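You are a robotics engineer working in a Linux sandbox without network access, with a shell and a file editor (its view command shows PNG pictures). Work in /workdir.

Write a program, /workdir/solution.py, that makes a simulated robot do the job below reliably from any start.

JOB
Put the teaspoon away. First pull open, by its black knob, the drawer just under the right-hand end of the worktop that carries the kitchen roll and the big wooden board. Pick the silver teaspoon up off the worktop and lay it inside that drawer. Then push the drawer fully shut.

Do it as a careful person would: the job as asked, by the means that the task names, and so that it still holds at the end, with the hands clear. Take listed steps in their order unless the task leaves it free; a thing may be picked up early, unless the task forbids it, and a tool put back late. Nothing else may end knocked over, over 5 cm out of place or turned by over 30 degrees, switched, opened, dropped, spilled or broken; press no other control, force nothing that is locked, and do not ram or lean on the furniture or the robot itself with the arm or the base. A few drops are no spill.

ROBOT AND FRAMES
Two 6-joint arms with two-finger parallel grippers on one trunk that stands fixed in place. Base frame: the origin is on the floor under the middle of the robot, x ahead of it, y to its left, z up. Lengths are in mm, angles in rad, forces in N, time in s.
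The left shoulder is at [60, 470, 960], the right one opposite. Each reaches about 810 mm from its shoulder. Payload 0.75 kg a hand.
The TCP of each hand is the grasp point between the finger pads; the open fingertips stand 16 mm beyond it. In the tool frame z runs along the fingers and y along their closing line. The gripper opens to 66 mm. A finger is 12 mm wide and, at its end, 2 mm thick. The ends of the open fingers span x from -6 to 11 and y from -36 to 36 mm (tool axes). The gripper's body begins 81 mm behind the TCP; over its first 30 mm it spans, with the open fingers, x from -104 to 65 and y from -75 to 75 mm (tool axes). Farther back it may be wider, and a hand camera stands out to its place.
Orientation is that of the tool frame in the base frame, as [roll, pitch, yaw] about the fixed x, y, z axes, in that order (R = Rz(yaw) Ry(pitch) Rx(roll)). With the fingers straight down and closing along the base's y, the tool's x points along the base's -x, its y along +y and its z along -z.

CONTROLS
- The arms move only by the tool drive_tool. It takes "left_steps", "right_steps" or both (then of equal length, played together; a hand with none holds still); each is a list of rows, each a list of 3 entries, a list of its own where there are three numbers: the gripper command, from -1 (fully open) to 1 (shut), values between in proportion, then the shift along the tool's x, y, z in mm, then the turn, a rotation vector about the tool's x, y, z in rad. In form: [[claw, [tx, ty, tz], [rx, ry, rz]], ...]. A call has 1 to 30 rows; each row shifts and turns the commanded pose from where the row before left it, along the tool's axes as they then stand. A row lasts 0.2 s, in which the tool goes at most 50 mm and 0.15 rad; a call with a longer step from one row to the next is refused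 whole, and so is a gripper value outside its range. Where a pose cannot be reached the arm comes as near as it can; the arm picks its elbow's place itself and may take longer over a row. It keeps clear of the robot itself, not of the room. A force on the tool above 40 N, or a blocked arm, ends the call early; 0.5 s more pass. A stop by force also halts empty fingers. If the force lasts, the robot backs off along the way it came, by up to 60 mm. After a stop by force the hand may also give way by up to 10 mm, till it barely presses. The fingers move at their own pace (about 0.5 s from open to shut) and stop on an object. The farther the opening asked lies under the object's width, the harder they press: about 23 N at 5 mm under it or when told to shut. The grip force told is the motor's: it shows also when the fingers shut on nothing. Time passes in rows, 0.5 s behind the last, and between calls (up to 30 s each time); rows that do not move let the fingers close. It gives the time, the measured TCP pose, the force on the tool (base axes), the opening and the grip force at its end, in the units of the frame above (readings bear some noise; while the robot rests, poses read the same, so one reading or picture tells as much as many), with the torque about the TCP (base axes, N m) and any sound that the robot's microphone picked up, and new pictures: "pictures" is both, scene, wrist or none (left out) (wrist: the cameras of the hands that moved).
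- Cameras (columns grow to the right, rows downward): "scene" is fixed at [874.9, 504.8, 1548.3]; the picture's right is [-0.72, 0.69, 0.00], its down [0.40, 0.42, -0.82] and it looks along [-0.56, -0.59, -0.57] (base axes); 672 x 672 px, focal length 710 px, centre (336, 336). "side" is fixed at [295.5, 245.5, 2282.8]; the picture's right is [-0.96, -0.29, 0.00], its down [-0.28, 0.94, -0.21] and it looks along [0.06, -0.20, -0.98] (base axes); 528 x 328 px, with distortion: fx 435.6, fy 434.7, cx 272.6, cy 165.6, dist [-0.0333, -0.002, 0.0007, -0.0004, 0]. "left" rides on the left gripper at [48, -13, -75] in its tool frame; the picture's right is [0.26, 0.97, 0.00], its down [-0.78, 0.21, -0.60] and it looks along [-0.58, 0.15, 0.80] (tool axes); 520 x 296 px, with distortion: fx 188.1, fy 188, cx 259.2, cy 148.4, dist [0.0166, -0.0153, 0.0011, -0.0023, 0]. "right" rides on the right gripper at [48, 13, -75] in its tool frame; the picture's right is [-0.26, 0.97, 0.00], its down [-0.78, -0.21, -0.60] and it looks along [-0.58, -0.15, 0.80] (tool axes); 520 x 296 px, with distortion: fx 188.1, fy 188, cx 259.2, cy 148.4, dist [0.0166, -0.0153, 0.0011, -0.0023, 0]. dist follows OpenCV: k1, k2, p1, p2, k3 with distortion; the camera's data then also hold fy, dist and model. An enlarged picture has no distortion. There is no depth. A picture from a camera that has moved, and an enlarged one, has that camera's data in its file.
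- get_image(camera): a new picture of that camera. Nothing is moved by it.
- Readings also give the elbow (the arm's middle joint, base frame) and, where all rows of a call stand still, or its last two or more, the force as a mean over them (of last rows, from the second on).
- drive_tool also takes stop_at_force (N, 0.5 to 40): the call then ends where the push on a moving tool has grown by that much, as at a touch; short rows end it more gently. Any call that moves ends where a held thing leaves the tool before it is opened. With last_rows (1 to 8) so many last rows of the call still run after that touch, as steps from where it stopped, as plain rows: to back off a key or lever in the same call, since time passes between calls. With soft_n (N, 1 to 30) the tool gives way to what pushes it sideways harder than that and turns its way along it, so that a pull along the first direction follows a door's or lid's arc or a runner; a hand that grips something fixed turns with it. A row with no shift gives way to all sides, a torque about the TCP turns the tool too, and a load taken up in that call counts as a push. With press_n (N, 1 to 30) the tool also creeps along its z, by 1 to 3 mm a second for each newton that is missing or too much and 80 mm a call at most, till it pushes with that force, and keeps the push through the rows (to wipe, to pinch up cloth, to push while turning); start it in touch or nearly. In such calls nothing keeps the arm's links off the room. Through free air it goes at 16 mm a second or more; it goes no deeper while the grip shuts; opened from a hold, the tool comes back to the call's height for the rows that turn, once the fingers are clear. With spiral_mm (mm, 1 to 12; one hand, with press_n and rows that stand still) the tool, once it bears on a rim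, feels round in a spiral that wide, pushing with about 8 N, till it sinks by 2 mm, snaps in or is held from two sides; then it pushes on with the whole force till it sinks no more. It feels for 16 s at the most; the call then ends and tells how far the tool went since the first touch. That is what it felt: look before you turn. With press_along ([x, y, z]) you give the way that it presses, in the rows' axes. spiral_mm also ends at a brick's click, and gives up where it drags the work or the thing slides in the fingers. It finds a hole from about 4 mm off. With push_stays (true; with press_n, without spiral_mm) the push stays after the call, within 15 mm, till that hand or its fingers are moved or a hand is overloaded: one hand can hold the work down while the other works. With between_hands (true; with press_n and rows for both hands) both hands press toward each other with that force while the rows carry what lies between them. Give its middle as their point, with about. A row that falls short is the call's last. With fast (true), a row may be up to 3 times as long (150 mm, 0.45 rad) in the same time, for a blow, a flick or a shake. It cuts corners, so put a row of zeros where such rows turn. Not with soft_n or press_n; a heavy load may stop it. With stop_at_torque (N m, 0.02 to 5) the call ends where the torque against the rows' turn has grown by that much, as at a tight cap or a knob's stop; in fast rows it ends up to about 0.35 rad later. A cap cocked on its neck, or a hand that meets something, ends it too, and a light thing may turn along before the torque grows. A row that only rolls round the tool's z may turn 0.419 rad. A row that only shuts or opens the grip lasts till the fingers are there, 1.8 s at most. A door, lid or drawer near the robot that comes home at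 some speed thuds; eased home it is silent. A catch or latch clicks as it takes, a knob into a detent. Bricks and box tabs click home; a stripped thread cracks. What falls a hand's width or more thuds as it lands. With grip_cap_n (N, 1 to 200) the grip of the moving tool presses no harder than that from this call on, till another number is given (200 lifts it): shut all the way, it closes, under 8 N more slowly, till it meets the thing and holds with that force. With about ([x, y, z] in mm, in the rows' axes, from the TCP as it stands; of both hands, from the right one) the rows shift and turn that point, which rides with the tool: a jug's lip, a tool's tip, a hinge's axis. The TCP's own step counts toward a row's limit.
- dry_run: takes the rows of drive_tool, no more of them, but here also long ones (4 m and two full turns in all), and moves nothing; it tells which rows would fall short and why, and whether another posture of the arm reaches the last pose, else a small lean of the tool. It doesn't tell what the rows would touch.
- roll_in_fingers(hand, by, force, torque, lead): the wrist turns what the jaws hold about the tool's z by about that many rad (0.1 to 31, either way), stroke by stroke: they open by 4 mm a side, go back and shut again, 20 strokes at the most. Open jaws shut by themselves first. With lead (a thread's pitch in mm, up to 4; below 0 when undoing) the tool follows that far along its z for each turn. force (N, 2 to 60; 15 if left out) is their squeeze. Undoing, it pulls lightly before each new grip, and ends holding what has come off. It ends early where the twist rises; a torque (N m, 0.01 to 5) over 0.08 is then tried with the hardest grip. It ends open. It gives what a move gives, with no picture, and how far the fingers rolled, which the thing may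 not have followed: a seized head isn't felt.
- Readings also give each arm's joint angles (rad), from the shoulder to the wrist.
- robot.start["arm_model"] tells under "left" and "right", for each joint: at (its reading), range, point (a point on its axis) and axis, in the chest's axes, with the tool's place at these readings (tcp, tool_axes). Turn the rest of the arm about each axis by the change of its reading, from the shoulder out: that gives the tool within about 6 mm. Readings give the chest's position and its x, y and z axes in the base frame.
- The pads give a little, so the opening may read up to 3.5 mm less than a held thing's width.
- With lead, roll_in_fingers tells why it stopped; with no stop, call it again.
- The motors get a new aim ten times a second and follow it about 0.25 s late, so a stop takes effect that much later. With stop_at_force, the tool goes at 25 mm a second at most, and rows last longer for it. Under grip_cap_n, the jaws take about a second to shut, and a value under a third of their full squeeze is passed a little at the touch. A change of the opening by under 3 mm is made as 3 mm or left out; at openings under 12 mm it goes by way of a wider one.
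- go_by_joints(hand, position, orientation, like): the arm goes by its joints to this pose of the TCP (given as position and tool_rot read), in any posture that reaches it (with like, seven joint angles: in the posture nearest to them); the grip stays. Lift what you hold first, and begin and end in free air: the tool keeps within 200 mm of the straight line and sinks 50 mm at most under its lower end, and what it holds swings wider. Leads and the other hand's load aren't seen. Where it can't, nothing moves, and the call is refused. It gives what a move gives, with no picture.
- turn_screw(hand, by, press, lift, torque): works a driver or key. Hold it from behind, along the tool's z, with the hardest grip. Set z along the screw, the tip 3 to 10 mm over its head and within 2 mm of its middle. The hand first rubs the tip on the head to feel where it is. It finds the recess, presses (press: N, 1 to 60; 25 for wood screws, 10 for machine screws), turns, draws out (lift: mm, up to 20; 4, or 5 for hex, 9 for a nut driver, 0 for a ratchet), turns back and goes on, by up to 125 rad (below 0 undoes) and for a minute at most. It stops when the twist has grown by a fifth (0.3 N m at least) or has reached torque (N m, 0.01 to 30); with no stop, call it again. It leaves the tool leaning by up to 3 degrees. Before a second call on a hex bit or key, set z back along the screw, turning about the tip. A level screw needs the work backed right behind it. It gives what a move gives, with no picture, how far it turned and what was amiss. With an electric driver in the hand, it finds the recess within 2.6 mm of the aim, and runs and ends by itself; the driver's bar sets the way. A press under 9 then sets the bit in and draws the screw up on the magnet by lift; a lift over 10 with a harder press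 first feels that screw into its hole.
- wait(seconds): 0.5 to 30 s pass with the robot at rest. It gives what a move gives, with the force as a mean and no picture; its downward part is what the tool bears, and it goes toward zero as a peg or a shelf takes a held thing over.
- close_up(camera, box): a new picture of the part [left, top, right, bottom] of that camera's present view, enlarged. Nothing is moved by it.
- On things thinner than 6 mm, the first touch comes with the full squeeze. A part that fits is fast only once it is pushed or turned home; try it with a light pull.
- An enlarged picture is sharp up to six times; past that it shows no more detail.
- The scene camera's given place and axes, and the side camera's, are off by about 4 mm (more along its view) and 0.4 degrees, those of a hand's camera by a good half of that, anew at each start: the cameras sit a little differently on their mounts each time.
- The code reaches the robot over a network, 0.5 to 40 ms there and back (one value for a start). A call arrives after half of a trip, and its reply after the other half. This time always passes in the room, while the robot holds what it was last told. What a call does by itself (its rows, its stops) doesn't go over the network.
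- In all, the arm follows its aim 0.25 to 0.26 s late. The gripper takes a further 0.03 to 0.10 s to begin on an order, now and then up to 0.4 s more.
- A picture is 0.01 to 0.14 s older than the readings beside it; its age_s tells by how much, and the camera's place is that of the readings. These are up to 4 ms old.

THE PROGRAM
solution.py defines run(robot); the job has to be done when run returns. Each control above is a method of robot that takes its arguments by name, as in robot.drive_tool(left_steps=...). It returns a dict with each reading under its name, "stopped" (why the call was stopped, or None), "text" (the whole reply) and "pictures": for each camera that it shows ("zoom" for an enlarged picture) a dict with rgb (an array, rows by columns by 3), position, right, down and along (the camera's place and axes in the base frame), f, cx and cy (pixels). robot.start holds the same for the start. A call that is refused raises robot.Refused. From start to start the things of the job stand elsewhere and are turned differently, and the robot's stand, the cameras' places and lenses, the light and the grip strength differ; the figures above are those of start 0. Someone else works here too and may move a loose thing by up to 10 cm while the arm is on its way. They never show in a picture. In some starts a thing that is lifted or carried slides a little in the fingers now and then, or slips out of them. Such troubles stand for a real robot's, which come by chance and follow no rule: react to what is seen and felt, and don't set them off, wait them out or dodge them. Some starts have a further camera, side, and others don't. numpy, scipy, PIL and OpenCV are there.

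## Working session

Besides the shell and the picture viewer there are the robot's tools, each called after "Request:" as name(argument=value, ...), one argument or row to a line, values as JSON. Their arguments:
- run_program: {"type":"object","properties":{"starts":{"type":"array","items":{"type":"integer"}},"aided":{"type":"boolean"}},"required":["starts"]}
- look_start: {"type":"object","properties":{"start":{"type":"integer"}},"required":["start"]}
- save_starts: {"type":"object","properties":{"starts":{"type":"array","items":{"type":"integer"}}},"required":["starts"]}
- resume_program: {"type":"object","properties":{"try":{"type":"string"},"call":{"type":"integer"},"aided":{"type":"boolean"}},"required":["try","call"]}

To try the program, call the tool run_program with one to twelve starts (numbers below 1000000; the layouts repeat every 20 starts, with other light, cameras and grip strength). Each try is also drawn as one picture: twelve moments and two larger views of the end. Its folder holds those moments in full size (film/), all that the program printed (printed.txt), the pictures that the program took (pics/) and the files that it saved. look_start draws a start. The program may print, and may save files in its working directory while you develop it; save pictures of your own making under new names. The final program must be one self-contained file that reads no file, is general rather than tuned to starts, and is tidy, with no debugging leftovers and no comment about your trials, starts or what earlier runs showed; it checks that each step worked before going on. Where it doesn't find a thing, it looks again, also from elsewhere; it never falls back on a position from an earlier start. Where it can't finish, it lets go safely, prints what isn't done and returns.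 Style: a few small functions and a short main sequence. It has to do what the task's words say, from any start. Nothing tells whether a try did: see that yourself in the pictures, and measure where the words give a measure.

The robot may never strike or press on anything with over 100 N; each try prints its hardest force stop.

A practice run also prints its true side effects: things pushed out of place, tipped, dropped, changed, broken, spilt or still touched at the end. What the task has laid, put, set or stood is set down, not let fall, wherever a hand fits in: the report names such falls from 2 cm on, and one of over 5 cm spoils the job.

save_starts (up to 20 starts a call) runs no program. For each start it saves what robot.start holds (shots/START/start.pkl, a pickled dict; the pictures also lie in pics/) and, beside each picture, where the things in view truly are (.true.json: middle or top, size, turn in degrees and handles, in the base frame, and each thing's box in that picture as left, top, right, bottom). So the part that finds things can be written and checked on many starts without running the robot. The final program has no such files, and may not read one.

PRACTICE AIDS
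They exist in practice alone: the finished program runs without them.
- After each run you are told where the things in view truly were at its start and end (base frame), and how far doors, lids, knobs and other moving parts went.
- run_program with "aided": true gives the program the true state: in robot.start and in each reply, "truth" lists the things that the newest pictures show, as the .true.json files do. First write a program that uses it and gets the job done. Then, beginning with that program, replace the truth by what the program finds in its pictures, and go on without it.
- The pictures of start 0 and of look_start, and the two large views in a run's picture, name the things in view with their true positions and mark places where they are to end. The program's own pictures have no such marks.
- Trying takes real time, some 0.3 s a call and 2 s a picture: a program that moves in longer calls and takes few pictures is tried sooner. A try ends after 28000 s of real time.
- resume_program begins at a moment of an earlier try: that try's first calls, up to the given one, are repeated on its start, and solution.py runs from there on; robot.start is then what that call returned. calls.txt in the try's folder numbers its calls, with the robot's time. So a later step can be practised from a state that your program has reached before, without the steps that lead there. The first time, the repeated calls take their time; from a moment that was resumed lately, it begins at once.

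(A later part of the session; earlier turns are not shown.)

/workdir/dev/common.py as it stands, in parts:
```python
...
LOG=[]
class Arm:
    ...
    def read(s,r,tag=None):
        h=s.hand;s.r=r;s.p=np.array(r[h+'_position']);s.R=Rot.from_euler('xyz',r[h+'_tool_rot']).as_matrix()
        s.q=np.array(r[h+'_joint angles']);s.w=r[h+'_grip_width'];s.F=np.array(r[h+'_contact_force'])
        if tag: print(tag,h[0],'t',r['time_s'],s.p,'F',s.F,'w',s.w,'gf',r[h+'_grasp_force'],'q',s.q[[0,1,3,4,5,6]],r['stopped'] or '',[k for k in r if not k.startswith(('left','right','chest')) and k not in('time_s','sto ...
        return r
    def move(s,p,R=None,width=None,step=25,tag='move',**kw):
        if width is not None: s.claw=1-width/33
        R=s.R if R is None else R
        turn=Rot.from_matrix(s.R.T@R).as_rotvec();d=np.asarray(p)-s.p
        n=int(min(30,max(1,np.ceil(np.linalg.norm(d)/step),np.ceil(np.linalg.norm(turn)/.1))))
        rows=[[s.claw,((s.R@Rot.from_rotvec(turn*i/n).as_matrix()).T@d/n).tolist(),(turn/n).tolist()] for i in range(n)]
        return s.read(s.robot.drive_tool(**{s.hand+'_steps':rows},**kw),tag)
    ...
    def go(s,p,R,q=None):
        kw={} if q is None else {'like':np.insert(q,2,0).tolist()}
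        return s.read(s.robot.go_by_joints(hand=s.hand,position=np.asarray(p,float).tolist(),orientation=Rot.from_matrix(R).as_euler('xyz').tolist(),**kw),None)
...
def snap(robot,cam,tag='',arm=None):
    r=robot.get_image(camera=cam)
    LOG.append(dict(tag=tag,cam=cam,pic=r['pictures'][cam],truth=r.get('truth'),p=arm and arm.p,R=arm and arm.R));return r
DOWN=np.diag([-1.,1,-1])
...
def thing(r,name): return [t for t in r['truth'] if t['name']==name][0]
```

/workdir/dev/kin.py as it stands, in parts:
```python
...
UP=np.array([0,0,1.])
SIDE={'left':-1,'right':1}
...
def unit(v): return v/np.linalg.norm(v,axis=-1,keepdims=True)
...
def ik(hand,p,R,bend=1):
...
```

View /workdir/start0/pics/000_scene.png

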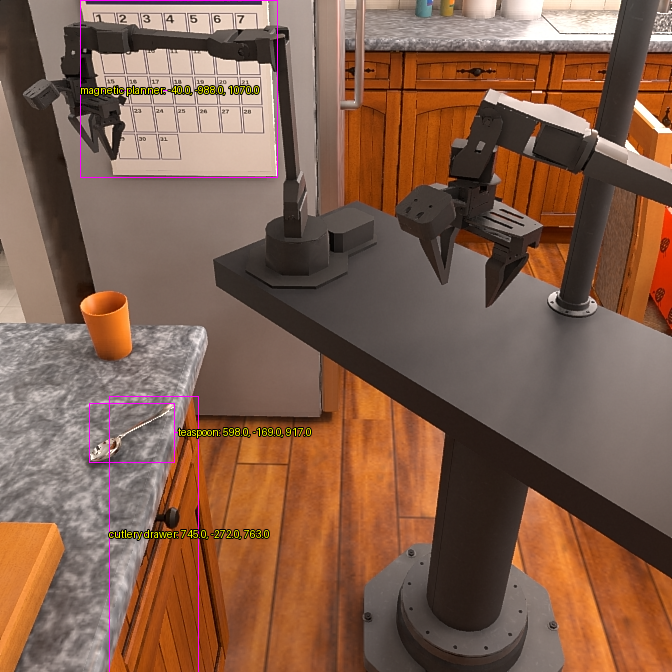

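View /workdir/runs/011_start31/film.png

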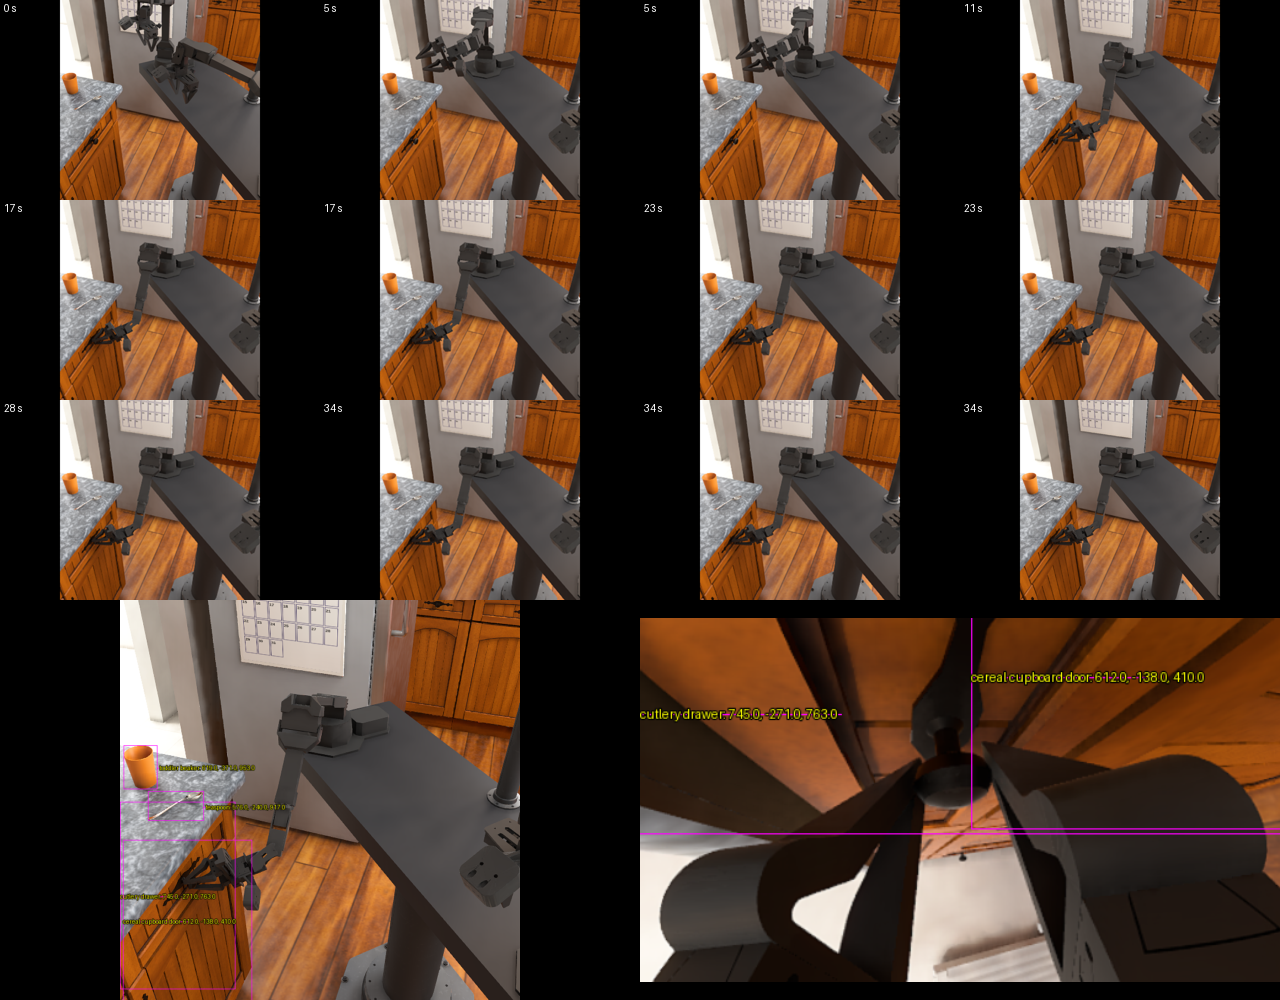

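```bash
cd /workdir; cat runs/011_start31/printed.txt; cat runs/010_start0/printed.txt; cat shots/0/pics/000_scene.true.json | head -c 4000
```

```text
preload d 1.3 [-3. 12.  2.] F [ -6. -24.   3.] 26.6 [ 0.86  1.11  1.21 -1.76  0.99] 
pivot 8 d 2.0 [-3. 12.  2.] F [-13. -22.   0.] 27.0 [ 0.83  1.04  1.33 -1.9   0.89] 
back d 0.2 [-3. 10.  2.] F [22.  2. 11.] 26.6 [ 0.86  1.1   1.22 -1.77  0.98] 
preload d 1.2 [-3. 12.  2.] F [  2. -25.   6.] 26.6 [ 0.86  1.11  1.2  -1.76  0.99] 
pivot 4 d 1.9 [-3. 12.  2.] F [-16. -22.  -1.] 26.6 [ 0.83  1.04  1.33 -1.9   0.89] 
back d 0.3 [-3. 10.  1.] F [22.  1. 10.] 26.6 [ 0.86  1.11  1.21 -1.76  0.98] 
preload d 1.4 [-3. 12.  2.] F [  1. -28.   5.] 26.6 [ 0.86  1.11  1.2  -1.76  0.99] 
pivot 2 d 2.1 [-3. 13.  1.] F [-13. -22.  -0.] 26.6 [ 0.83  1.05  1.32 -1.9   0.89] 
back d 0.5 [-3. 10.  1.] F [15. -1.  9.] 26.6 [ 0.86  1.1   1.22 -1.77  0.98] 
preload d 1.4 [-4. 12.  2.] F [ -0. -29.   4.] 26.3 [ 0.86  1.11  1.2  -1.76  0.99] 
pivot 1 d 2.5 [-4. 13.  1.] F [-21. -24.  -3.] 26.6 [ 0.83  1.05  1.32 -1.9   0.89] 
back d 0.6 [-4. 11.  1.] F [12. -2.  6.] 26.3 [ 0.86  1.1   1.22 -1.77  0.98] 
preload d 1.5 [-4. 12.  2.] F [ -5. -29.   3.] 26.3 [ 0.86  1.11  1.21 -1.77  0.98] 
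radial 3 d 1.6 [-4. 12.  2.] F [-25. -28.  -3.] 26.3 [ 0.86  1.11  1.21 -1.77  0.99] 
radial 6 d 0.9 [-4. 11.  1.] F [ 4. -3. -0.] 26.3 [ 0.86  1.1   1.22 -1.79  0.98] row 1 (right hand): the force on the tool passed its limit 
Traceback (most recent call last):
  File "solution.py", line 74, in run
    try: main(robot)
         ~~~~^^^^^^^
  File "solution.py", line 114, in main
    if play([(W,0,b)],'radial %d'%b):return
       ~~~~^^^^^^^^^^^^^^^^^^^^^^^^^
  File "solution.py", line 102, in play
    r=a.read(robot.drive_tool(right_steps=rows,**kw))
             ~~~~~~~~~~~~~~~~^^^^^^^^^^^^^^^^^^^^^^^
Refused: row 1 steps farther than a row can; nothing moved
grip t 15.4 d -0.0 [-8. 13.  5.] [6. 9. 8.] 27.4 22.7 [ 0.86  1.11  1.15 -1.66  0.98]   {}
flick t 17.4 d 0.7 [-7. 14.  6.] [11. -6.  2.] 27.9 23.1 [ 0.86  1.09  1.16 -1.63  0.96] stopped in row 8 (right hand): the force on the tool passed its limit at 41 N (the readings are from after the stop); the commanded pose is now the measured one  {}
fast t 19.2 d 0.8 [-4. 14.  8.] [10. -2.  2.] 28.4 23.1 [ 0.88  1.12  1.11 -1.57  1.03] stopped in row 7 (right hand): the force on the tool passed its limit at 45 N (the readings are from after the stop); the commanded pose is now the measured one  {}
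{"time_s": 0.0, "things": [{"name": "cutlery drawer", "centre": [745.0, -272.0, 763.0], "handles": [[593.0, -119.0, 785.0]], "moves": "slides", "axis": [-0.71, 0.71, 0.0], "now": 0.0, "shut_open": [0.0, 410.0], "box": [109, 396, 198, 672]}, {"name": "teaspoon", "centre": [598.0, -169.0, 917.0], "size": [140.0, 29.0, 14.0], "yaw": 12.0, "tilt": 0, "foot_top_z": [910.0, 924.0], "handles": [[579.0, -173.0, 917.0]], "box": [89, 403, 174, 462]}, {"name": "magnetic planner", "centre": [-40.0, -988.0, 1070.0], "size": [420.0, 460.0, 6.0], "yaw": 135.0, "tilt": 90, "foot_top_z": [840.0, 1300.0], "box": [80, 0, 277, 177]}]}
```

```bash
cd /workdir/dev; cat > e8.py <<'E'
def run(robot):
    try: main(robot)
    finally: pickle.dump(LOG,open('log.pkl','wb'))
def main(robot):
    d=thing(robot.start,'cutlery drawer');k=np.array(d['handles'][0]);n=unit(np.array(d['axis']));u=np.cross(UP,n)
    hand='left';other=Arm(robot,'right');a=Arm(robot,hand)
    other.go([280,470*-SIDE[other.hand],1150],DOWN)
    sh=np.array([60,470,960.]);D=np.linalg.norm(k-sh)
    z=unit(k+UP*4-sh);y=unit(np.cross(UP,z));R=np.stack([np.cross(y,z),y,z],-1)
    B=np.array([u,n,UP]).T
    def rep(tag):
        t=[t for t in robot.get_image(camera='left')['truth'] if t['name']=='cutlery drawer']
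        print(tag,'d',t and t[0]['now'],'r %.1f'%np.linalg.norm(a.p-sh),((a.p-k)@B).round(),'F',(a.F@B).round(),a.w,a.q[[0,1,3,4,5,6]],(a.r['stopped'] or '')[11:90])
    pre=sh+z*690
    a.move(a.p+UP*100,tag=None)
    st=pre+UP*60
    a.go(st,R,ik(hand,st,R,-1)[0]);rep('stage D=%.0f'%D)
    a.move(pre,R,tag=None);rep('pre')
    for r in(760,790,800,806,812):
        a.move(sh+z*r,R,step=8,tag=None);rep('to %d'%r);snap(robot,'left','r%d'%r,a)
    rows=[[1,[0,0,0],[0,0,0]]]*4
    a.claw=1;a.read(robot.drive_tool(left_steps=rows));rep('shut');snap(robot,'left','shut',a)
    for i in range(4):
        a.move(a.p+n*25,step=8,tag=None);rep('pull')
E
cat kin.py common.py e8.py > ../solution.py
```

```text
(no output)
```

Request:
run_program(
  starts=[31],
  aided=true,
)

```text
start 31: the program ran to its end; ended at 22 s after 32 calls; force stops 0; side effects: none; picture: runs/012_start31/film.png
truly, at the start (base frame, mm): cutlery drawer middle [745.0, -272.0, 763.0], slid to 0.0 (shut 0.0, open 410.0); teaspoon middle [576.0, -240.0, 917.0], turned -165.0 degrees; toddler beaker middle [619.0, -371.0, 953.0], turned -135.0 degrees
truly, at the end (base frame, mm): cutlery drawer middle [745.0, -272.0, 763.0], slid to 0.0 (shut 0.0, open 410.0); teaspoon middle [576.0, -240.0, 917.0], turned -165.0 degrees; toddler beaker middle [619.0, -371.0, 953.0], turned -135.0 degrees; cereal cupboard door middle [612.0, -138.0, 410.0], turned to 0.0 degrees (shut 0.0, open 100.0)
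truly, parts that move: cutlery drawer slides from 0 (shut) to 410 (open) mm: 0 at the start, 0 to 0 on the way, 0 at the end; cereal cupboard door turns from 0 (shut) to 100 (open) degrees: 0 at the start, 0 to 0 on the way, 0 at the end
stage D=813 d 0.0 r 680.2 [ -5. 120.  84.] F [ 2. -5.  5.] 65.9 [ 0.84  0.83  1.5  -0.01 -0.53  0.01] 
pre d 0.0 r 688.4 [ -5. 122.  24.] F [ 0. 14.  9.] 65.9 [ 0.84  0.97  1.46  0.   -0.63 -0.  ] 
to 760 d 0.0 r 759.1 [-6. 52. 16.] F [-2. 24.  9.] 65.9 [ 0.83  1.2   0.98  0.01 -0.4  -0.01] 
to 790 d 0.0 r 766.3 [-4. 45. 14.] F [ 0. 18.  8.] 65.9 [ 0.83  1.23  0.92 -0.01 -0.36  0.01] 
to 800 d 0.0 r 766.3 [-4. 45. 14.] F [ 1. 16.  7.] 65.9 [ 0.83  1.23  0.92 -0.01 -0.36  0.01] 
to 806 d 0.0 r 766.4 [-4. 45. 14.] F [-0. 19.  6.] 65.9 [ 0.83  1.23  0.92 -0.01 -0.36  0.01] 
to 812 d 0.0 r 766.4 [-4. 45. 14.] F [ 0. 17.  6.] 65.9 [ 0.83  1.23  0.92 -0.01 -0.36  0.01] 
shut d 0.0 r 766.5 [-3. 45. 13.] F [ 1. 11.  7.] 0.0 [ 0.83  1.23  0.92 -0.01 -0.36  0.01] 
pull d 0.0 r 743.6 [ -5.  75. -14.] F [  1. -24. -14.] 0.0 [ 0.83  1.18  1.11 -0.01 -0.47  0.01] 
pull d 0.0 r 719.9 [ -6.  99. -11.] F [  1. -21. -13.] 0.0 [ 0.83  1.11  1.27 -0.01 -0.56  0.  ] 
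pull d 0.0 r 694.9 [ -7. 124. -10.] F [ -0. -19. -12.] 0.0 [ 0.83  1.04  1.42 -0.   -0.65  0.  ] 
pull d 0.0 r 671.4 [ -7. 149.  -9.] F [  0. -16. -13.] 0.0 [ 0.84  1.    1.55  0.   -0.73 -0.  ]
```

```bash
cd /workdir/dev; cat > e9.py <<'E'
def run(robot):
    try: main(robot)
    finally: pickle.dump(LOG,open('log.pkl','wb'))
def main(robot):
    d=thing(robot.start,'cutlery drawer');k=np.array(d['handles'][0]);n=unit(np.array(d['axis']));u=np.cross(UP,n)
    hand,yaw,pit,sg,bend=('right',-36,15,1,1)
    yaw,pit=np.radians([yaw,pit])
    other=Arm(robot,'left');a=Arm(robot,hand)
    other.go([280,-470*SIDE[other.hand],1150],DOWN)
    z=np.cos(pit)*(-n*np.cos(yaw)+u*np.sin(yaw))-UP*np.sin(pit)
    y=sg*unit(np.cross(n,z));R=np.stack([np.cross(y,z),y,z],-1)
    pre=k-z*80+n*15
    st=pre+UP*380
    a.move(a.p+UP*100,tag=None)
    a.go(st,R,ik(hand,st,R,bend)[0])
    a.move(pre,R,tag=None);a.move(pre,R,tag=None)
    a.move(k-z*40,R,width=56,tag=None)
    a.move(k+n*8,R,step=10,tag=None);a.move(k+n*8,R,tag=None)
    r=a.move(a.p,width=0,tag=None)
    B=np.array([u,n,UP]).T
    ax=unit(np.cross(-n,z));sh=np.array([60,-470,0])
    st={}
    def base(t=0):
        st.update(p0=a.p.copy(),R0=Rot.from_rotvec(-ax*t).as_matrix()@a.R,p=a.p.copy(),R=a.R.copy())
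    def play(seq,tag,**kw):
        rows=[]
        for w,t,b in seq:
            Z=Rot.from_rotvec(UP*w).as_matrix();rad=unit((st['p0']-sh)*[1,1,0])
            R2=Z@Rot.from_rotvec(ax*t).as_matrix()@st['R0'];p2=sh+Z@(st['p0']-rad*b-sh)
            rows.append([1,(st['R'].T@(p2-st['p'])).tolist(),Rot.from_matrix(st['R'].T@R2).as_rotvec().tolist()]);st.update(p=p2,R=R2)
        r=a.read(robot.drive_tool(right_steps=rows,**kw));dd=thing(r,'cutlery drawer')['now']
        print(tag,'t',r['time_s'],'d',dd,((a.p-k)@B).round(),'F',(a.F@B).round(),a.w,a.q[[0,1,3,4,5]],(r['stopped'] or '')[11:70])
        if r['stopped']:
            base(Rot.from_matrix(a.R@R.T).as_rotvec()@ax)
        return dd>10
    base()
    W=.085;T0=-.25;T1=.14
    for nrow in(3,2,1):
        play([(W*min(1,i/3),T0*i/5,0) for i in range(1,6)],'windup')
        if play([(W,T0+(T1-T0)*(i+1)/nrow,0) for i in range(nrow)],'pivot %d'%nrow,fast=True):return
        tt=Rot.from_matrix(st['R']@st['R0'].T).as_rotvec()@ax;w=W if np.linalg.norm(st['p']-st['p0'])>5 else 0
        play([(w*(1-i/5),T1*(1-i/5),0) for i in range(1,6)],'back')
E
cat kin.py common.py e9.py > ../solution.py
```

```text
(no output)
```

Request:
run_program(
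  starts=[31,40,0],
  aided=true,
)

```text
start 31: the program ran to its end; ended at 26 s after 18 calls; force stops 0; side effects: far1 drawer is still touched; picture: runs/013_start31/film.png
truly, at the start (base frame, mm): cutlery drawer middle [745.0, -272.0, 763.0], slid to 0.0 (shut 0.0, open 410.0); teaspoon middle [576.0, -240.0, 917.0], turned -165.0 degrees; toddler beaker middle [619.0, -371.0, 953.0], turned -135.0 degrees
truly, at the end (base frame, mm): cutlery drawer middle [745.0, -271.0, 763.0], slid to 0.2 (shut 0.0, open 410.0); teaspoon middle [576.0, -240.0, 917.0], turned -165.0 degrees; toddler beaker middle [619.0, -371.0, 953.0], turned -135.0 degrees; cereal cupboard door middle [612.0, -138.0, 410.0], turned to 0.0 degrees (shut 0.0, open 100.0)
truly, parts that move: cutlery drawer slides from 0 (shut) to 410 (open) mm: 0 at the start, 0 to 2.4 on the way, 0.2 at the end; cereal cupboard door turns from 0 (shut) to 100 (open) degrees: 0 at the start, 0 to 0 on the way, 0 at the end
windup t 15.4 d 1.3 [-4. 12.  2.] F [  9. -24.   7.] 26.6 [ 0.89  1.22  0.99 -1.64  1.16] 
pivot 3 t 16.5 d 2.2 [-2. 12.  1.] F [-16. -17.   0.] 27.0 [ 0.81  1.01  1.39 -2.    0.82] 
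back t 18.1 d -0.0 [-4. 10.  1.] F [31.  5. 14.] 26.3 [ 0.84  1.07  1.28 -1.84  0.92] 
windup t 19.6 d 1.6 [-5. 13.  2.] F [  8. -24.   6.] 26.3 [ 0.89  1.22  0.99 -1.64  1.16] 
pivot 2 t 20.6 d 2.3 [-4. 13.  1.] F [-19. -17.  -3.] 26.6 [ 0.81  1.02  1.39 -2.    0.82] 
back t 22.1 d -0.0 [-5. 10.  0.] F [30.  4. 13.] 26.3 [ 0.84  1.07  1.27 -1.83  0.92] 
windup t 23.7 d 1.5 [-5. 13.  2.] F [  7. -24.   6.] 26.3 [ 0.89  1.22  0.99 -1.64  1.15] 
pivot 1 t 24.4 d 2.4 [-4. 14.  0.] F [-22. -18.  -4.] 26.6 [ 0.82  1.02  1.38 -2.    0.83] 
back t 26.0 d 0.2 [-5. 11.  0.] F [21.  2. 11.] 26.3 [ 0.84  1.07  1.28 -1.84  0.91]

start 40: the program ran to its end; ended at 27 s after 18 calls; force stops 1, the hardest at 40 N; side effects: far1 drawer is still touched; picture: runs/013_start40/film.png
truly, at the start (base frame, mm): cutlery drawer middle [745.0, -272.0, 763.0], slid to 0.0 (shut 0.0, open 410.0); teaspoon middle [598.0, -169.0, 917.0], turned 12.0 degrees; magnetic planner middle [-40.0, -988.0, 1070.0], turned 135.0 degrees
truly, at the end (base frame, mm): cutlery drawer middle [745.0, -271.0, 763.0], slid to 0.4 (shut 0.0, open 410.0); teaspoon middle [598.0, -169.0, 917.0], turned 12.0 degrees; toddler beaker middle [525.0, -355.0, 953.0], turned -135.0 degrees; cereal cupboard door middle [612.0, -138.0, 410.0], turned to 0.0 degrees (shut 0.0, open 100.0)
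truly, parts that move: cutlery drawer slides from 0 (shut) to 410 (open) mm: 0 at the start, 0 to 2.1 on the way, 0.4 at the end; cereal cupboard door turns from 0 (shut) to 100 (open) degrees: 0 at the start, 0 to 0 on the way, 0 at the end
windup t 16.4 d 1.3 [-6. 15.  7.] F [  7. -21.   8.] 26.9 [ 0.9   1.22  0.99 -1.64  1.16] 
pivot 3 t 17.5 d 1.8 [-4. 16.  4.] F [-17. -14.  -2.] 27.7 [ 0.82  1.01  1.39 -2.    0.83] 
back t 19.0 d -0.0 [-6. 14.  5.] F [33.  8. 18.] 27.7 [ 0.85  1.07  1.27 -1.82  0.92] 
windup t 20.5 d 1.4 [-6. 16.  7.] F [  5. -23.   7.] 27.3 [ 0.9   1.22  0.99 -1.64  1.16] 
pivot 2 t 21.6 d 1.7 [-4. 17.  4.] F [-17. -15.  -0.] 27.7 [ 0.82  1.01  1.39 -1.99  0.83] 
back t 23.4 d -0.0 [-6. 14.  5.] F [-9.  3. -4.] 27.3 [ 0.85  1.07  1.27 -1.83  0.93] row 5 (right hand): the force on the tool passed its limit 
windup t 24.9 d 1.4 [-6. 16.  8.] F [ 14. -25.   4.] 27.3 [ 0.9   1.23  0.95 -1.61  1.18] 
pivot 1 t 25.6 d 2.1 [-4. 17.  4.] F [-22. -20.  -9.] 27.7 [ 0.83  1.02  1.36 -1.96  0.85] 
back t 27.2 d 0.4 [-5. 15.  6.] F [28. -0. 10.] 27.7 [ 0.85  1.07  1.26 -1.8   0.93]

start 0: the program ran to its end; ended at 27 s after 18 calls; force stops 0; side effects: far1 drawer is still touched; picture: runs/013_start0/film.png
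truly, at the start (base frame, mm): cutlery drawer middle [745.0, -272.0, 763.0], slid to 0.0 (shut 0.0, open 410.0); teaspoon middle [598.0, -169.0, 917.0], turned 12.0 degrees; magnetic planner middle [-40.0, -988.0, 1070.0], turned 135.0 degrees
truly, at the end (base frame, mm): cutlery drawer middle [745.0, -272.0, 763.0], slid to -0.0 (shut 0.0, open 410.0); teaspoon middle [598.0, -169.0, 917.0], turned 12.0 degrees; toddler beaker middle [525.0, -355.0, 953.0], turned -135.0 degrees; cereal cupboard door middle [612.0, -138.0, 410.0], turned to 0.0 degrees (shut 0.0, open 100.0)
truly, parts that move: cutlery drawer slides from 0 (shut) to 410 (open) mm: 0 at the start, 0 to 2.1 on the way, -0 at the end; cereal cupboard door turns from 0 (shut) to 100 (open) degrees: 0 at the start, 0 to 0 on the way, 0 at the end
windup t 16.4 d 1.5 [-6. 16.  7.] F [ 10. -21.   9.] 27.4 [ 0.9   1.22  0.99 -1.64  1.16] 
pivot 3 t 17.6 d 2.1 [-4. 17.  4.] F [-19. -15.  -4.] 27.7 [ 0.82  1.01  1.4  -2.01  0.82] 
back t 19.1 d -0.0 [-5. 14.  5.] F [27.  6. 15.] 27.5 [ 0.84  1.06  1.29 -1.85  0.92] 
windup t 20.6 d 1.5 [-6. 16.  7.] F [  9. -22.   8.] 27.5 [ 0.9   1.22  1.   -1.65  1.16] 
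pivot 2 t 21.5 d 2.1 [-4. 17.  4.] F [-16. -14.  -2.] 27.7 [ 0.82  1.01  1.39 -2.    0.83] 
back t 23.1 d -0.0 [-5. 14.  6.] F [27.  6. 14.] 27.5 [ 0.84  1.06  1.29 -1.84  0.91] 
windup t 24.6 d 1.5 [-5. 16.  7.] F [  7. -22.   8.] 27.5 [ 0.9   1.21  1.   -1.65  1.16] 
pivot 1 t 25.4 d 2.0 [-4. 17.  4.] F [-17. -14.  -4.] 27.9 [ 0.82  1.01  1.39 -2.01  0.82] 
back t 26.9 d -0.0 [-5. 14.  5.] F [25.  5. 14.] 27.5 [ 0.85  1.06  1.28 -1.84  0.92]
```

```bash
cd /workdir/dev; cat > e10.py <<'E'
def run(robot):
    try: main(robot)
    finally: pickle.dump(LOG,open('log.pkl','wb'))
def main(robot):
    d=thing(robot.start,'cutlery drawer');k=np.array(d['handles'][0]);n=unit(np.array(d['axis']));u=np.cross(UP,n)
    hand,yaw,pit,sg,bend=('right',YAW,15,1,1)
    yaw,pit=np.radians([yaw,pit])
    other=Arm(robot,'left');a=Arm(robot,hand)
    other.go([280,-470*SIDE[other.hand],1150],DOWN)
    z=np.cos(pit)*(-n*np.cos(yaw)+u*np.sin(yaw))-UP*np.sin(pit)
    y=sg*unit(np.cross(n,z)) if VERT else unit(np.cross(UP,z));R=np.stack([np.cross(y,z),y,z],-1)
    pre=k-z*80+n*15
    st=pre+UP*380
    a.move(a.p+UP*100,tag=None)
    a.go(st,R,ik(hand,st,R,bend)[0])
    a.move(pre,R,tag=None);a.move(pre,R,tag=None)
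    a.move(k-z*40,R,width=56,tag=None)
    a.move(k+n*OFF,R,step=10,tag=None);a.move(k+n*OFF,R,tag=None)
    r=a.move(a.p,width=0,tag=None);snap(robot,'right','shut',a)
    B=np.array([u,n,UP]).T
    ax=UP;sh=np.array([60,-470,0])
    st={}
    def base(t=0):
        st.update(p0=a.p.copy(),R0=Rot.from_rotvec(-ax*t).as_matrix()@a.R,p=a.p.copy(),R=a.R.copy())
    def play(seq,tag,**kw):
        rows=[]
        for w,t,b in seq:
            Z=Rot.from_rotvec(UP*w).as_matrix();rad=unit((st['p0']-sh)*[1,1,0])
            R2=Z@Rot.from_rotvec(ax*t).as_matrix()@st['R0'];p2=sh+Z@(st['p0']-rad*b-sh)
            rows.append([1,(st['R'].T@(p2-st['p'])).tolist(),Rot.from_matrix(st['R'].T@R2).as_rotvec().tolist()]);st.update(p=p2,R=R2)
        r=a.read(robot.drive_tool(right_steps=rows,**kw));dd=thing(r,'cutlery drawer')['now']
        print(tag,'t',r['time_s'],'d',dd,((a.p-k)@B).round(),'F',(a.F@B).round(),a.w,a.q[[0,1,3,4,5]],(r['stopped'] or '')[11:80])
        if r['stopped']: base()
        return dd>10 or a.w<15
    base()
    W=.085
    for b in(3,6,9,12,15,20):
        play([(W*min(1,i/3),0,0) for i in range(1,4)],'preload')
        if play([(W,0,b)],'radial %d'%b):return
        if not a.r['stopped']:play([(W*(1-i/3),0,0) for i in range(1,4)],'back')
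E
(echo "YAW,VERT,OFF=-22,0,0"; cat kin.py common.py e10.py) > ../solution.py
```

```text
(no output)
```

Request:
run_program(
  starts=[31,40],
  aided=true,
)

```text
start 31: the program crashed; ended at 3 s after 3 calls; force stops 0; side effects: none; picture: runs/014_start31/film.png
truly, at the start (base frame, mm): cutlery drawer middle [745.0, -272.0, 763.0], slid to 0.0 (shut 0.0, open 410.0); teaspoon middle [576.0, -240.0, 917.0], turned -165.0 degrees; toddler beaker middle [619.0, -371.0, 953.0], turned -135.0 degrees
truly, at the end (base frame, mm): cutlery drawer middle [745.0, -272.0, 763.0], slid to 0.0 (shut 0.0, open 410.0); teaspoon middle [576.0, -240.0, 917.0], turned -165.0 degrees
truly, parts that move: cutlery drawer slides from 0 (shut) to 410 (open) mm: 0 at the start, 0 to 0 on the way, 0 at the end
Traceback (most recent call last):
  File "solution.py", line 75, in run
    try: main(robot)
         ~~~~^^^^^^^
  File "solution.py", line 88, in main
    a.go(st,R,ik(hand,st,R,bend)[0])
    ~~~~^^^^^^^^^^^^^^^^^^^^^^^^^^^^
  File "solution.py", line 52, in go
    return s.read(s.robot.go_by_joints(hand=s.hand,position=np.asarray(p,float).tolist(),orientation=Rot.from_matrix(R).as_euler('xyz').tolist(),**kw),None)
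                  ~~~~~~~~~~~~~~~~~~~~^^^^^^^^^^^^^^^^^^^^^^^^^^^^^^^^^^^^^^^^^^^^^^^^^^^^^^^^^^^^^^^^^^^^^^^^^^^^^^^^^^^^^^^^^^^^^^^^^^^^^^^^^^^^^^^^
Refused: it found no way there; nothing moved

start 40: the program crashed; ended at 3 s after 3 calls; force stops 0; side effects: none; picture: runs/014_start40/film.png
truly, at the start (base frame, mm): cutlery drawer middle [745.0, -272.0, 763.0], slid to 0.0 (shut 0.0, open 410.0); teaspoon middle [598.0, -169.0, 917.0], turned 12.0 degrees; magnetic planner middle [-40.0, -988.0, 1070.0], turned 135.0 degrees
truly, at the end (base frame, mm): cutlery drawer middle [745.0, -272.0, 763.0], slid to 0.0 (shut 0.0, open 410.0); teaspoon middle [598.0, -169.0, 917.0], turned 12.0 degrees
truly, parts that move: cutlery drawer slides from 0 (shut) to 410 (open) mm: 0 at the start, 0 to 0 on the way, 0 at the end
Traceback (most recent call last):
  File "solution.py", line 75, in run
    try: main(robot)
         ~~~~^^^^^^^
  File "solution.py", line 88, in main
    a.go(st,R,ik(hand,st,R,bend)[0])
    ~~~~^^^^^^^^^^^^^^^^^^^^^^^^^^^^
  File "solution.py", line 52, in go
    return s.read(s.robot.go_by_joints(hand=s.hand,position=np.asarray(p,float).tolist(),orientation=Rot.from_matrix(R).as_euler('xyz').tolist(),**kw),None)
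                  ~~~~~~~~~~~~~~~~~~~~^^^^^^^^^^^^^^^^^^^^^^^^^^^^^^^^^^^^^^^^^^^^^^^^^^^^^^^^^^^^^^^^^^^^^^^^^^^^^^^^^^^^^^^^^^^^^^^^^^^^^^^^^^^^^^^^
Refused: it found no way there; nothing moved
```

```bash
cd /workdir/dev; sed -i 's/st=pre+UP\*380/st=pre+UP*380-unit((pre-[60,-470,0])*[1,1,0])*70/' e10.py; (echo "YAW,VERT,OFF=-22,0,0"; cat kin.py common.py e10.py) > ../solution.py
```

```text
(no output)
```

Request:
run_program(
  starts=[31,40],
  aided=true,
)

```text
start 31: the program ran to its end; ended at 22 s after 17 calls; force stops 3, the hardest at 40 N; side effects: far1 drawer is still touched; picture: runs/015_start31/film.png
truly, at the start (base frame, mm): cutlery drawer middle [745.0, -272.0, 763.0], slid to 0.0 (shut 0.0, open 410.0); teaspoon middle [576.0, -240.0, 917.0], turned -165.0 degrees; toddler beaker middle [619.0, -371.0, 953.0], turned -135.0 degrees
truly, at the end (base frame, mm): cutlery drawer middle [745.0, -272.0, 763.0], slid to -0.0 (shut 0.0, open 410.0); teaspoon middle [576.0, -240.0, 917.0], turned -165.0 degrees; toddler beaker middle [619.0, -371.0, 953.0], turned -135.0 degrees; cereal cupboard door middle [612.0, -138.0, 410.0], turned to 0.0 degrees (shut 0.0, open 100.0)
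truly, parts that move: cutlery drawer slides from 0 (shut) to 410 (open) mm: 0 at the start, 0 to 1.5 on the way, -0 at the end; cereal cupboard door turns from 0 (shut) to 100 (open) degrees: 0 at the start, 0 to 0 on the way, 0 at the end
preload t 15.3 d 1.3 [-1. 16.  2.] F [-16. -18.   0.] 27.4 [ 0.9   1.23  0.93 -1.5   1.18] 
radial 3 t 16.0 d 1.4 [-1. 16.  2.] F [-34. -19.  -2.] 27.4 [ 0.9   1.22  0.94 -1.52  1.18] 
back t 17.2 d 0.7 [-0. 15.  2.] F [-8.  1.  0.] 27.4 [ 0.9   1.22  0.94 -1.51  1.18] 
preload t 18.4 d 1.5 [-0. 16.  2.] F [  9. -22.   3.] 27.4 [ 0.9   1.22  0.94 -1.5   1.18] 
radial 6 t 19.4 d 0.9 [ 0. 16.  2.] F [ 7. -3.  1.] 27.0 [ 0.9   1.22  0.96 -1.54  1.18] row 1 (right hand): the force on the tool passed its limit at 40 N (t
preload t 20.7 d 1.5 [-0. 17.  2.] F [  7. -24.   2.] 27.4 [ 0.9   1.23  0.95 -1.53  1.18] 
radial 9 t 21.6 d -0.0 [ 7. 26. -7.] F [34.  3.  6.] 0.0 [ 0.92  1.22  1.   -1.53  1.18] row 1 (right hand): the force on the tool passed its limit at 40 N (t

start 40: the program ran to its end; ended at 23 s after 18 calls; force stops 1, the hardest at 40 N; side effects: far1 drawer is still touched; picture: runs/015_start40/film.png
truly, at the start (base frame, mm): cutlery drawer middle [745.0, -272.0, 763.0], slid to 0.0 (shut 0.0, open 410.0); teaspoon middle [598.0, -169.0, 917.0], turned 12.0 degrees; magnetic planner middle [-40.0, -988.0, 1070.0], turned 135.0 degrees
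truly, at the end (base frame, mm): cutlery drawer middle [745.0, -272.0, 763.0], slid to -0.0 (shut 0.0, open 410.0); teaspoon middle [598.0, -169.0, 917.0], turned 12.0 degrees; toddler beaker middle [525.0, -355.0, 953.0], turned -135.0 degrees; cereal cupboard door middle [612.0, -138.0, 410.0], turned to 0.0 degrees (shut 0.0, open 100.0)
truly, parts that move: cutlery drawer slides from 0 (shut) to 410 (open) mm: 0 at the start, 0 to 1.3 on the way, -0 at the end; cereal cupboard door turns from 0 (shut) to 100 (open) degrees: 0 at the start, 0 to 0 on the way, 0 at the end
preload t 16.6 d 0.8 [-5. 17.  5.] F [ -4. -15.   3.] 26.9 [ 0.9   1.23  0.93 -1.52  1.17] 
radial 3 t 17.3 d 1.0 [-5. 18.  4.] F [-23. -15.   0.] 26.5 [ 0.9   1.23  0.93 -1.53  1.17] 
back t 18.4 d -0.0 [-5. 17.  4.] F [28.  5. 11.] 26.1 [ 0.9   1.23  0.92 -1.51  1.17] 
preload t 19.5 d 0.9 [-5. 17.  4.] F [ 15. -17.   7.] 26.1 [ 0.9   1.23  0.92 -1.51  1.17] 
radial 6 t 20.2 d 1.3 [-4. 19.  3.] F [-30. -14.  -0.] 25.4 [ 0.9   1.23  0.94 -1.53  1.17] 
back t 21.4 d 0.1 [-5. 18.  3.] F [24.  2. 11.] 25.4 [ 0.9   1.23  0.93 -1.51  1.17] 
preload t 22.5 d 1.2 [-4. 19.  3.] F [-15. -16.   0.] 25.4 [ 0.9   1.23  0.93 -1.52  1.17] 
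radial 9 t 23.4 d -0.0 [-1. 30. -3.] F [24.  3.  4.] 0.0 [ 0.92  1.22  0.96 -1.52  1.17] row 1 (right hand): the force on the tool passed its limit at 40 N (t
```

```bash
cd /workdir; for r in 009_start31 009_start40; do echo $r; cat runs/$r/printed.txt | cut -c1-170; done; for r in 006_start1 006_start11 006_start20 006_start60 006_start7; do echo $r; cat runs/$r/printed.txt | cut -c1-150 | head -14; done
```

```text
009_start31
0 d -0.0 [-4. 10.  1.] F [-3.  3.  3.] M [-0.  -0.1  0.3] waist 2.4 wrist 1.1 27.0 [17. -3.  4. -2. -1.  3.] 
1 d 0.0 [-5. 10.  1.] F [ 1. -2.  4.] M [ 0.  -0.3  0.6] waist -0.8 wrist 0.1 27.0 [33. -3.  4. -4. -1.  5.] 
2 d 0.1 [-4. 10.  1.] F [-1. -6.  3.] M [-0.1 -0.1  0.2] waist -3.4 wrist -0.2 27.0 [49. -3.  6. -4. -2.  5.] 
3 d 0.5 [-4. 10.  1.] F [  4. -11.   4.] M [ 0.1 -0.3  0.4] waist -6.9 wrist -1.4 27.0 [63. -3.  8. -9. -4.  9.] 
4 d 0.9 [-5. 11.  1.] F [  6. -15.   5.] M [ 0.  -0.3  0.6] waist -9.8 wrist -2.0 27.0 [ 77.  -3.   8. -11.  -4.  10.] 
5 d 1.5 [-5. 12.  1.] F [ -2. -19.   3.] M [-0.3  0.1  0.1] waist -11.6 wrist -1.8 27.0 [ 91.  -3.   9. -12.  -6.  10.] 
6 d 1.6 [-5. 12.  1.] F [ -8. -23.   2.] M [-0.4  0.1  0. ] waist -13.3 wrist -1.3 27.0 [107.  -3.   9. -12.  -8.  10.] 
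7 d 1.6 [-5. 12.  2.] F [  2. -28.   4.] M [-0.1 -0.2  0.5] waist -17.2 wrist -2.9 27.0 [123.  -3.  11. -14.  -8.  12.] 
8 d 1.7 [-5. 12.  2.] F [  6. -30.   5.] M [-0.  -0.3  0.5] waist -19.3 wrist -3.7 27.0 [139.  -5.  13. -16.  -9.  14.] 
9 d 1.8 [-5. 12.  2.] F [  4. -34.   4.] M [-0.  -0.3  0.6] waist -21.4 wrist -3.9 27.0 [155.  -5.  13. -18.  -9.  16.] 
10 d 0.9 [-4. 11.  1.] F [-12. -35.   0.] M [ 0.  -0.  -0.4] waist -21.0 wrist -2.5 27.0 [173.  -5.  11. -16.  -8.  14.]  the arm was blocked (hand on something outside);
009_start40
0 d -0.0 [-7. 13.  6.] F [10.  6.  9.] M [ 0.1 -0.1  0.1] waist 2.9 wrist -0.6 27.7 [16. -3.  8. -7. -3.  9.] 
1 d -0.0 [-7. 13.  6.] F [ 8.  1. 10.] M [-0.3  0.2  0.4] waist 0.4 wrist -0.6 27.7 [32. -5.  8. -7. -3.  7.] 
2 d 0.0 [-7. 13.  6.] F [15. -5. 10.] M [ 0.2 -0.3  0.7] waist -4.2 wrist -2.2 27.7 [ 47.  -7.  15. -18.  -8.  18.] 
3 d 0.2 [-7. 13.  6.] F [11. -9.  9.] M [-0.2  0.3  0.5] waist -6.5 wrist -2.1 27.7 [ 63.  -8.  17. -18. -12.  18.] 
4 d 0.6 [-7. 13.  6.] F [  5. -13.   8.] M [-0.3  0.2  0.4] waist -8.4 wrist -1.8 27.7 [ 75. -12.  22. -20. -17.  18.] 
5 d 1.0 [-7. 14.  6.] F [  3. -16.   7.] M [-0.   0.2  0.6] waist -10.0 wrist -1.7 27.7 [ 91. -12.  22. -20. -19.  16.] 
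6 d 1.2 [-7. 14.  6.] F [ -3. -19.   5.] M [0.  0.1 0.5] waist -10.9 wrist -1.1 27.7 [107. -12.  22. -20. -19.  16.] 
7 d 1.3 [-7. 14.  5.] F [  3. -23.   5.] M [ 0.3 -0.3  0.5] waist -14.4 wrist -2.5 27.7 [123. -12.  22. -21. -19.  18.] 
8 d 1.4 [-7. 14.  5.] F [ 10. -27.   7.] M [ 0.4 -0.3  0.4] waist -17.6 wrist -4.0 27.7 [139. -12.  24. -25. -19.  20.] 
9 d 1.4 [-7. 14.  5.] F [  4. -29.   8.] M [-0.3  0.3  0.4] waist -18.6 wrist -3.5 27.7 [153. -14.  24. -23. -20.  14.] 
10 d 0.7 [-7. 14.  6.] F [  7. -32.   8.] M [ 0.2 -0.1 -0.6] waist -21.7 wrist -5.2 27.7 [171. -12.  24. -23. -20.  14.]  the arm was blocked (hand on something outside);
006_start1
0.0@6 0.8@12 2.2@18 13.6@11 33.2@9 43.4@9 gf 28.6 w 27.1
006_start11
-0.0@3 0.0@7 0.8@12 1.5@17 10.6@15 32.0@10 41.4@11 gf 23.9 w 27.7
006_start20
-0.0@-1 0.0@6 0.5@12 1.4@16 2.4@21 31.3@8 40.7@9 gf 32.4 w 27.5
006_start60
-0.0@-2 0.0@5 0.3@11 1.1@16 1.9@21 9.5@20 39.8@9 48.4@9 gf 33.1 w 27.8
006_start7
0.6@8 5.6@11 16.1@9 25.2@9 33.7@9 44.8@9 gf 28.0 w 27.3
```

```bash
cd /workdir/dev; cat > e11.py <<'E'
def run(robot):
    try: main(robot)
    finally: pickle.dump(LOG,open('log.pkl','wb'))
def main(robot):
    d=thing(robot.start,'cutlery drawer');k=np.array(d['handles'][0]);n=unit(np.array(d['axis']));u=np.cross(UP,n)
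    hand,yaw,pit,sg,bend=('right',YAW,PIT,1,1)
    yaw,pit=np.radians([yaw,pit])
    other=Arm(robot,'left');a=Arm(robot,hand)
    other.go([280,-470*SIDE[other.hand],1150],DOWN)
    z=np.cos(pit)*(-n*np.cos(yaw)+u*np.sin(yaw))-UP*np.sin(pit)
    y=sg*unit(np.cross(n,z));R=np.stack([np.cross(y,z),y,z],-1)
    pre=k-z*80+n*15
    st=pre+UP*380-unit((pre-[60,-470,0])*[1,1,0])*40
    a.move(a.p+UP*100,tag=None)
    a.go(st,R,ik(hand,st,R,bend)[0])
    a.move(pre,R,tag=None);a.move(pre,R,tag=None)
    B=np.array([u,n,UP]).T
    ax=unit(np.cross(-n,z));sh=np.array([60,-470,0])
    st={}
    def grasp():
        a.move(a.p,width=60,tag=None);a.move(a.p-a.R[:,2]*25,tag=None)
        a.move(k-z*30+n*OFF,R,tag=None)
        a.move(k+n*OFF+z*DEEP,R,step=10,tag=None);a.move(k+n*OFF+z*DEEP,R,tag=None)
        r=a.move(a.p,width=0,tag=None);snap(robot,'right','shut',a)
        st.update(p0=a.p.copy(),R0=a.R.copy(),p=a.p.copy(),R=a.R.copy())
    def play(seq,tag,**kw):
        rows=[]
        for w,t,b in seq:
            Z=Rot.from_rotvec(UP*w).as_matrix();rad=unit((st['p0']-sh)*[1,1,0])
            R2=Z@Rot.from_rotvec(ax*t).as_matrix()@st['R0'];p2=sh+Z@(st['p0']-rad*b-sh)
            rows.append([1,(st['R'].T@(p2-st['p'])).tolist(),Rot.from_matrix(st['R'].T@R2).as_rotvec().tolist()]);st.update(p=p2,R=R2)
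        r=a.read(robot.drive_tool(right_steps=rows,**kw));dd=thing(r,'cutlery drawer')['now']
        print(tag,'d',dd,((a.p-k)@B).round(),'F',(a.F@B).round(),a.w,r['right_grasp_force'],a.q[[0,1,3]],(r['stopped'] or '')[30:80].replace('the force on the tool passed its limit',''))
        return dd
    for T0,T1,W1,b,nrow in VAR:
        grasp();W=.085
        play([(W*min(1,i/3),T0*i/5,0) for i in range(1,6)],' windup')
        if a.r['stopped']:continue
        f=np.arange(1,nrow+1)/nrow
        dd=play([(W+(W1-W)*s,T0+(T1-T0)*s,b*s) for s in f],str((T0,T1,W1,b,nrow)),fast=True)
        if dd>6:
            a.move(a.p,tag=None);a.move(k+n*(OFF-25)+z*DEEP,R,step=6,tag=None);print(' reshut',thing(a.r,'cutlery drawer')['now'])
E
(echo "YAW,PIT,OFF,DEEP=-36,15,6,3;VAR=[(-.1,.14,.15,0,1),(-.25,.14,.17,0,1),(-.1,.14,.13,4,1),(-.1,.14,.13,8,1),(-.25,.14,.15,8,2),(-.1,.14,.13,12,1)]"; cat kin.py common.py e11.py) > ../solution.py
```

```text
(no output)
```

Request:
run_program(
  starts=[31,40],
  aided=true,
)

```text
start 31: the program crashed; ended at 27 s after 23 calls; force stops 0; side effects: far1 drawer is still touched; picture: runs/016_start31/film.png
truly, at the start (base frame, mm): cutlery drawer middle [745.0, -272.0, 763.0], slid to 0.0 (shut 0.0, open 410.0); teaspoon middle [576.0, -240.0, 917.0], turned -165.0 degrees; toddler beaker middle [619.0, -371.0, 953.0], turned -135.0 degrees
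truly, at the end (base frame, mm): cutlery drawer middle [744.0, -271.0, 763.0], slid to 1.3 (shut 0.0, open 410.0); teaspoon middle [576.0, -240.0, 917.0], turned -165.0 degrees; toddler beaker middle [619.0, -371.0, 953.0], turned -135.0 degrees; cereal cupboard door middle [612.0, -138.0, 410.0], turned to 0.0 degrees (shut 0.0, open 100.0)
truly, parts that move: cutlery drawer slides from 0 (shut) to 410 (open) mm: 0 at the start, 0 to 2.2 on the way, 1.3 at the end; cereal cupboard door turns from 0 (shut) to 100 (open) degrees: 0 at the start, 0 to 0 on the way, 0 at the end
 windup d 1.4 [-6. 12.  1.] F [  6. -22.   5.] 25.9 29.7 [0.88 1.17 1.09] 
(-0.1, 0.14, 0.15, 0, 1) d 2.2 [-6. 13.  0.] F [-16. -28.  -1.] 26.3 29.0 [0.83 1.05 1.31] 
 windup d 1.3 [-6. 12.  1.] F [ -5. -19.   2.] 25.9 29.0 [0.89 1.23 0.99] 
Traceback (most recent call last):
  File "solution.py", line 75, in run
    try: main(robot)
         ~~~~^^^^^^^
  File "solution.py", line 113, in main
    dd=play([(W+(W1-W)*s,T0+(T1-T0)*s,b*s) for s in f],str((T0,T1,W1,b,nrow)),fast=True)
  File "solution.py", line 105, in play
    r=a.read(robot.drive_tool(right_steps=rows,**kw));dd=thing(r,'cutlery drawer')['now']
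             ~~~~~~~~~~~~~~~~^^^^^^^^^^^^^^^^^^^^^^^
Refused: row 1 steps farther than a row can; nothing moved

start 40: the program crashed; ended at 27 s after 23 calls; force stops 0; side effects: far1 drawer is still touched; picture: runs/016_start40/film.png
truly, at the start (base frame, mm): cutlery drawer middle [745.0, -272.0, 763.0], slid to 0.0 (shut 0.0, open 410.0); teaspoon middle [598.0, -169.0, 917.0], turned 12.0 degrees; magnetic planner middle [-40.0, -988.0, 1070.0], turned 135.0 degrees
truly, at the end (base frame, mm): cutlery drawer middle [745.0, -271.0, 763.0], slid to 0.9 (shut 0.0, open 410.0); teaspoon middle [598.0, -169.0, 917.0], turned 12.0 degrees; toddler beaker middle [525.0, -355.0, 953.0], turned -135.0 degrees; cereal cupboard door middle [612.0, -138.0, 410.0], turned to 0.0 degrees (shut 0.0, open 100.0)
truly, parts that move: cutlery drawer slides from 0 (shut) to 410 (open) mm: 0 at the start, 0 to 1.9 on the way, 0.9 at the end; cereal cupboard door turns from 0 (shut) to 100 (open) degrees: 0 at the start, 0 to 0 on the way, 0 at the end
 windup d 0.9 [-9. 15.  5.] F [ 10. -16.   9.] 26.1 32.4 [0.88 1.17 1.08] 
(-0.1, 0.14, 0.15, 0, 1) d 1.9 [-9. 16.  3.] F [-24. -27.  -4.] 26.5 32.7 [0.84 1.06 1.3 ] 
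 windup d 0.9 [-10.  15.   5.] F [  5. -18.   6.] 26.1 33.0 [0.89 1.22 0.99] 
Traceback (most recent call last):
  File "solution.py", line 75, in run
    try: main(robot)
         ~~~~^^^^^^^
  File "solution.py", line 113, in main
    dd=play([(W+(W1-W)*s,T0+(T1-T0)*s,b*s) for s in f],str((T0,T1,W1,b,nrow)),fast=True)
  File "solution.py", line 105, in play
    r=a.read(robot.drive_tool(right_steps=rows,**kw));dd=thing(r,'cutlery drawer')['now']
             ~~~~~~~~~~~~~~~~^^^^^^^^^^^^^^^^^^^^^^^
Refused: row 1 steps farther than a row can; nothing moved
```

```bash
cd /workdir/dev; (echo "YAW,PIT,OFF,DEEP=-36,15,6,3;VAR=[(-.1,.14,.13,4,1),(-.1,.14,.13,8,1),(-.25,.14,.15,8,2),(-.1,.14,.13,12,1),(-.1,.14,.13,18,1)]"; cat kin.py common.py e11.py) > ../solution.py
```

```text
(no output)
```

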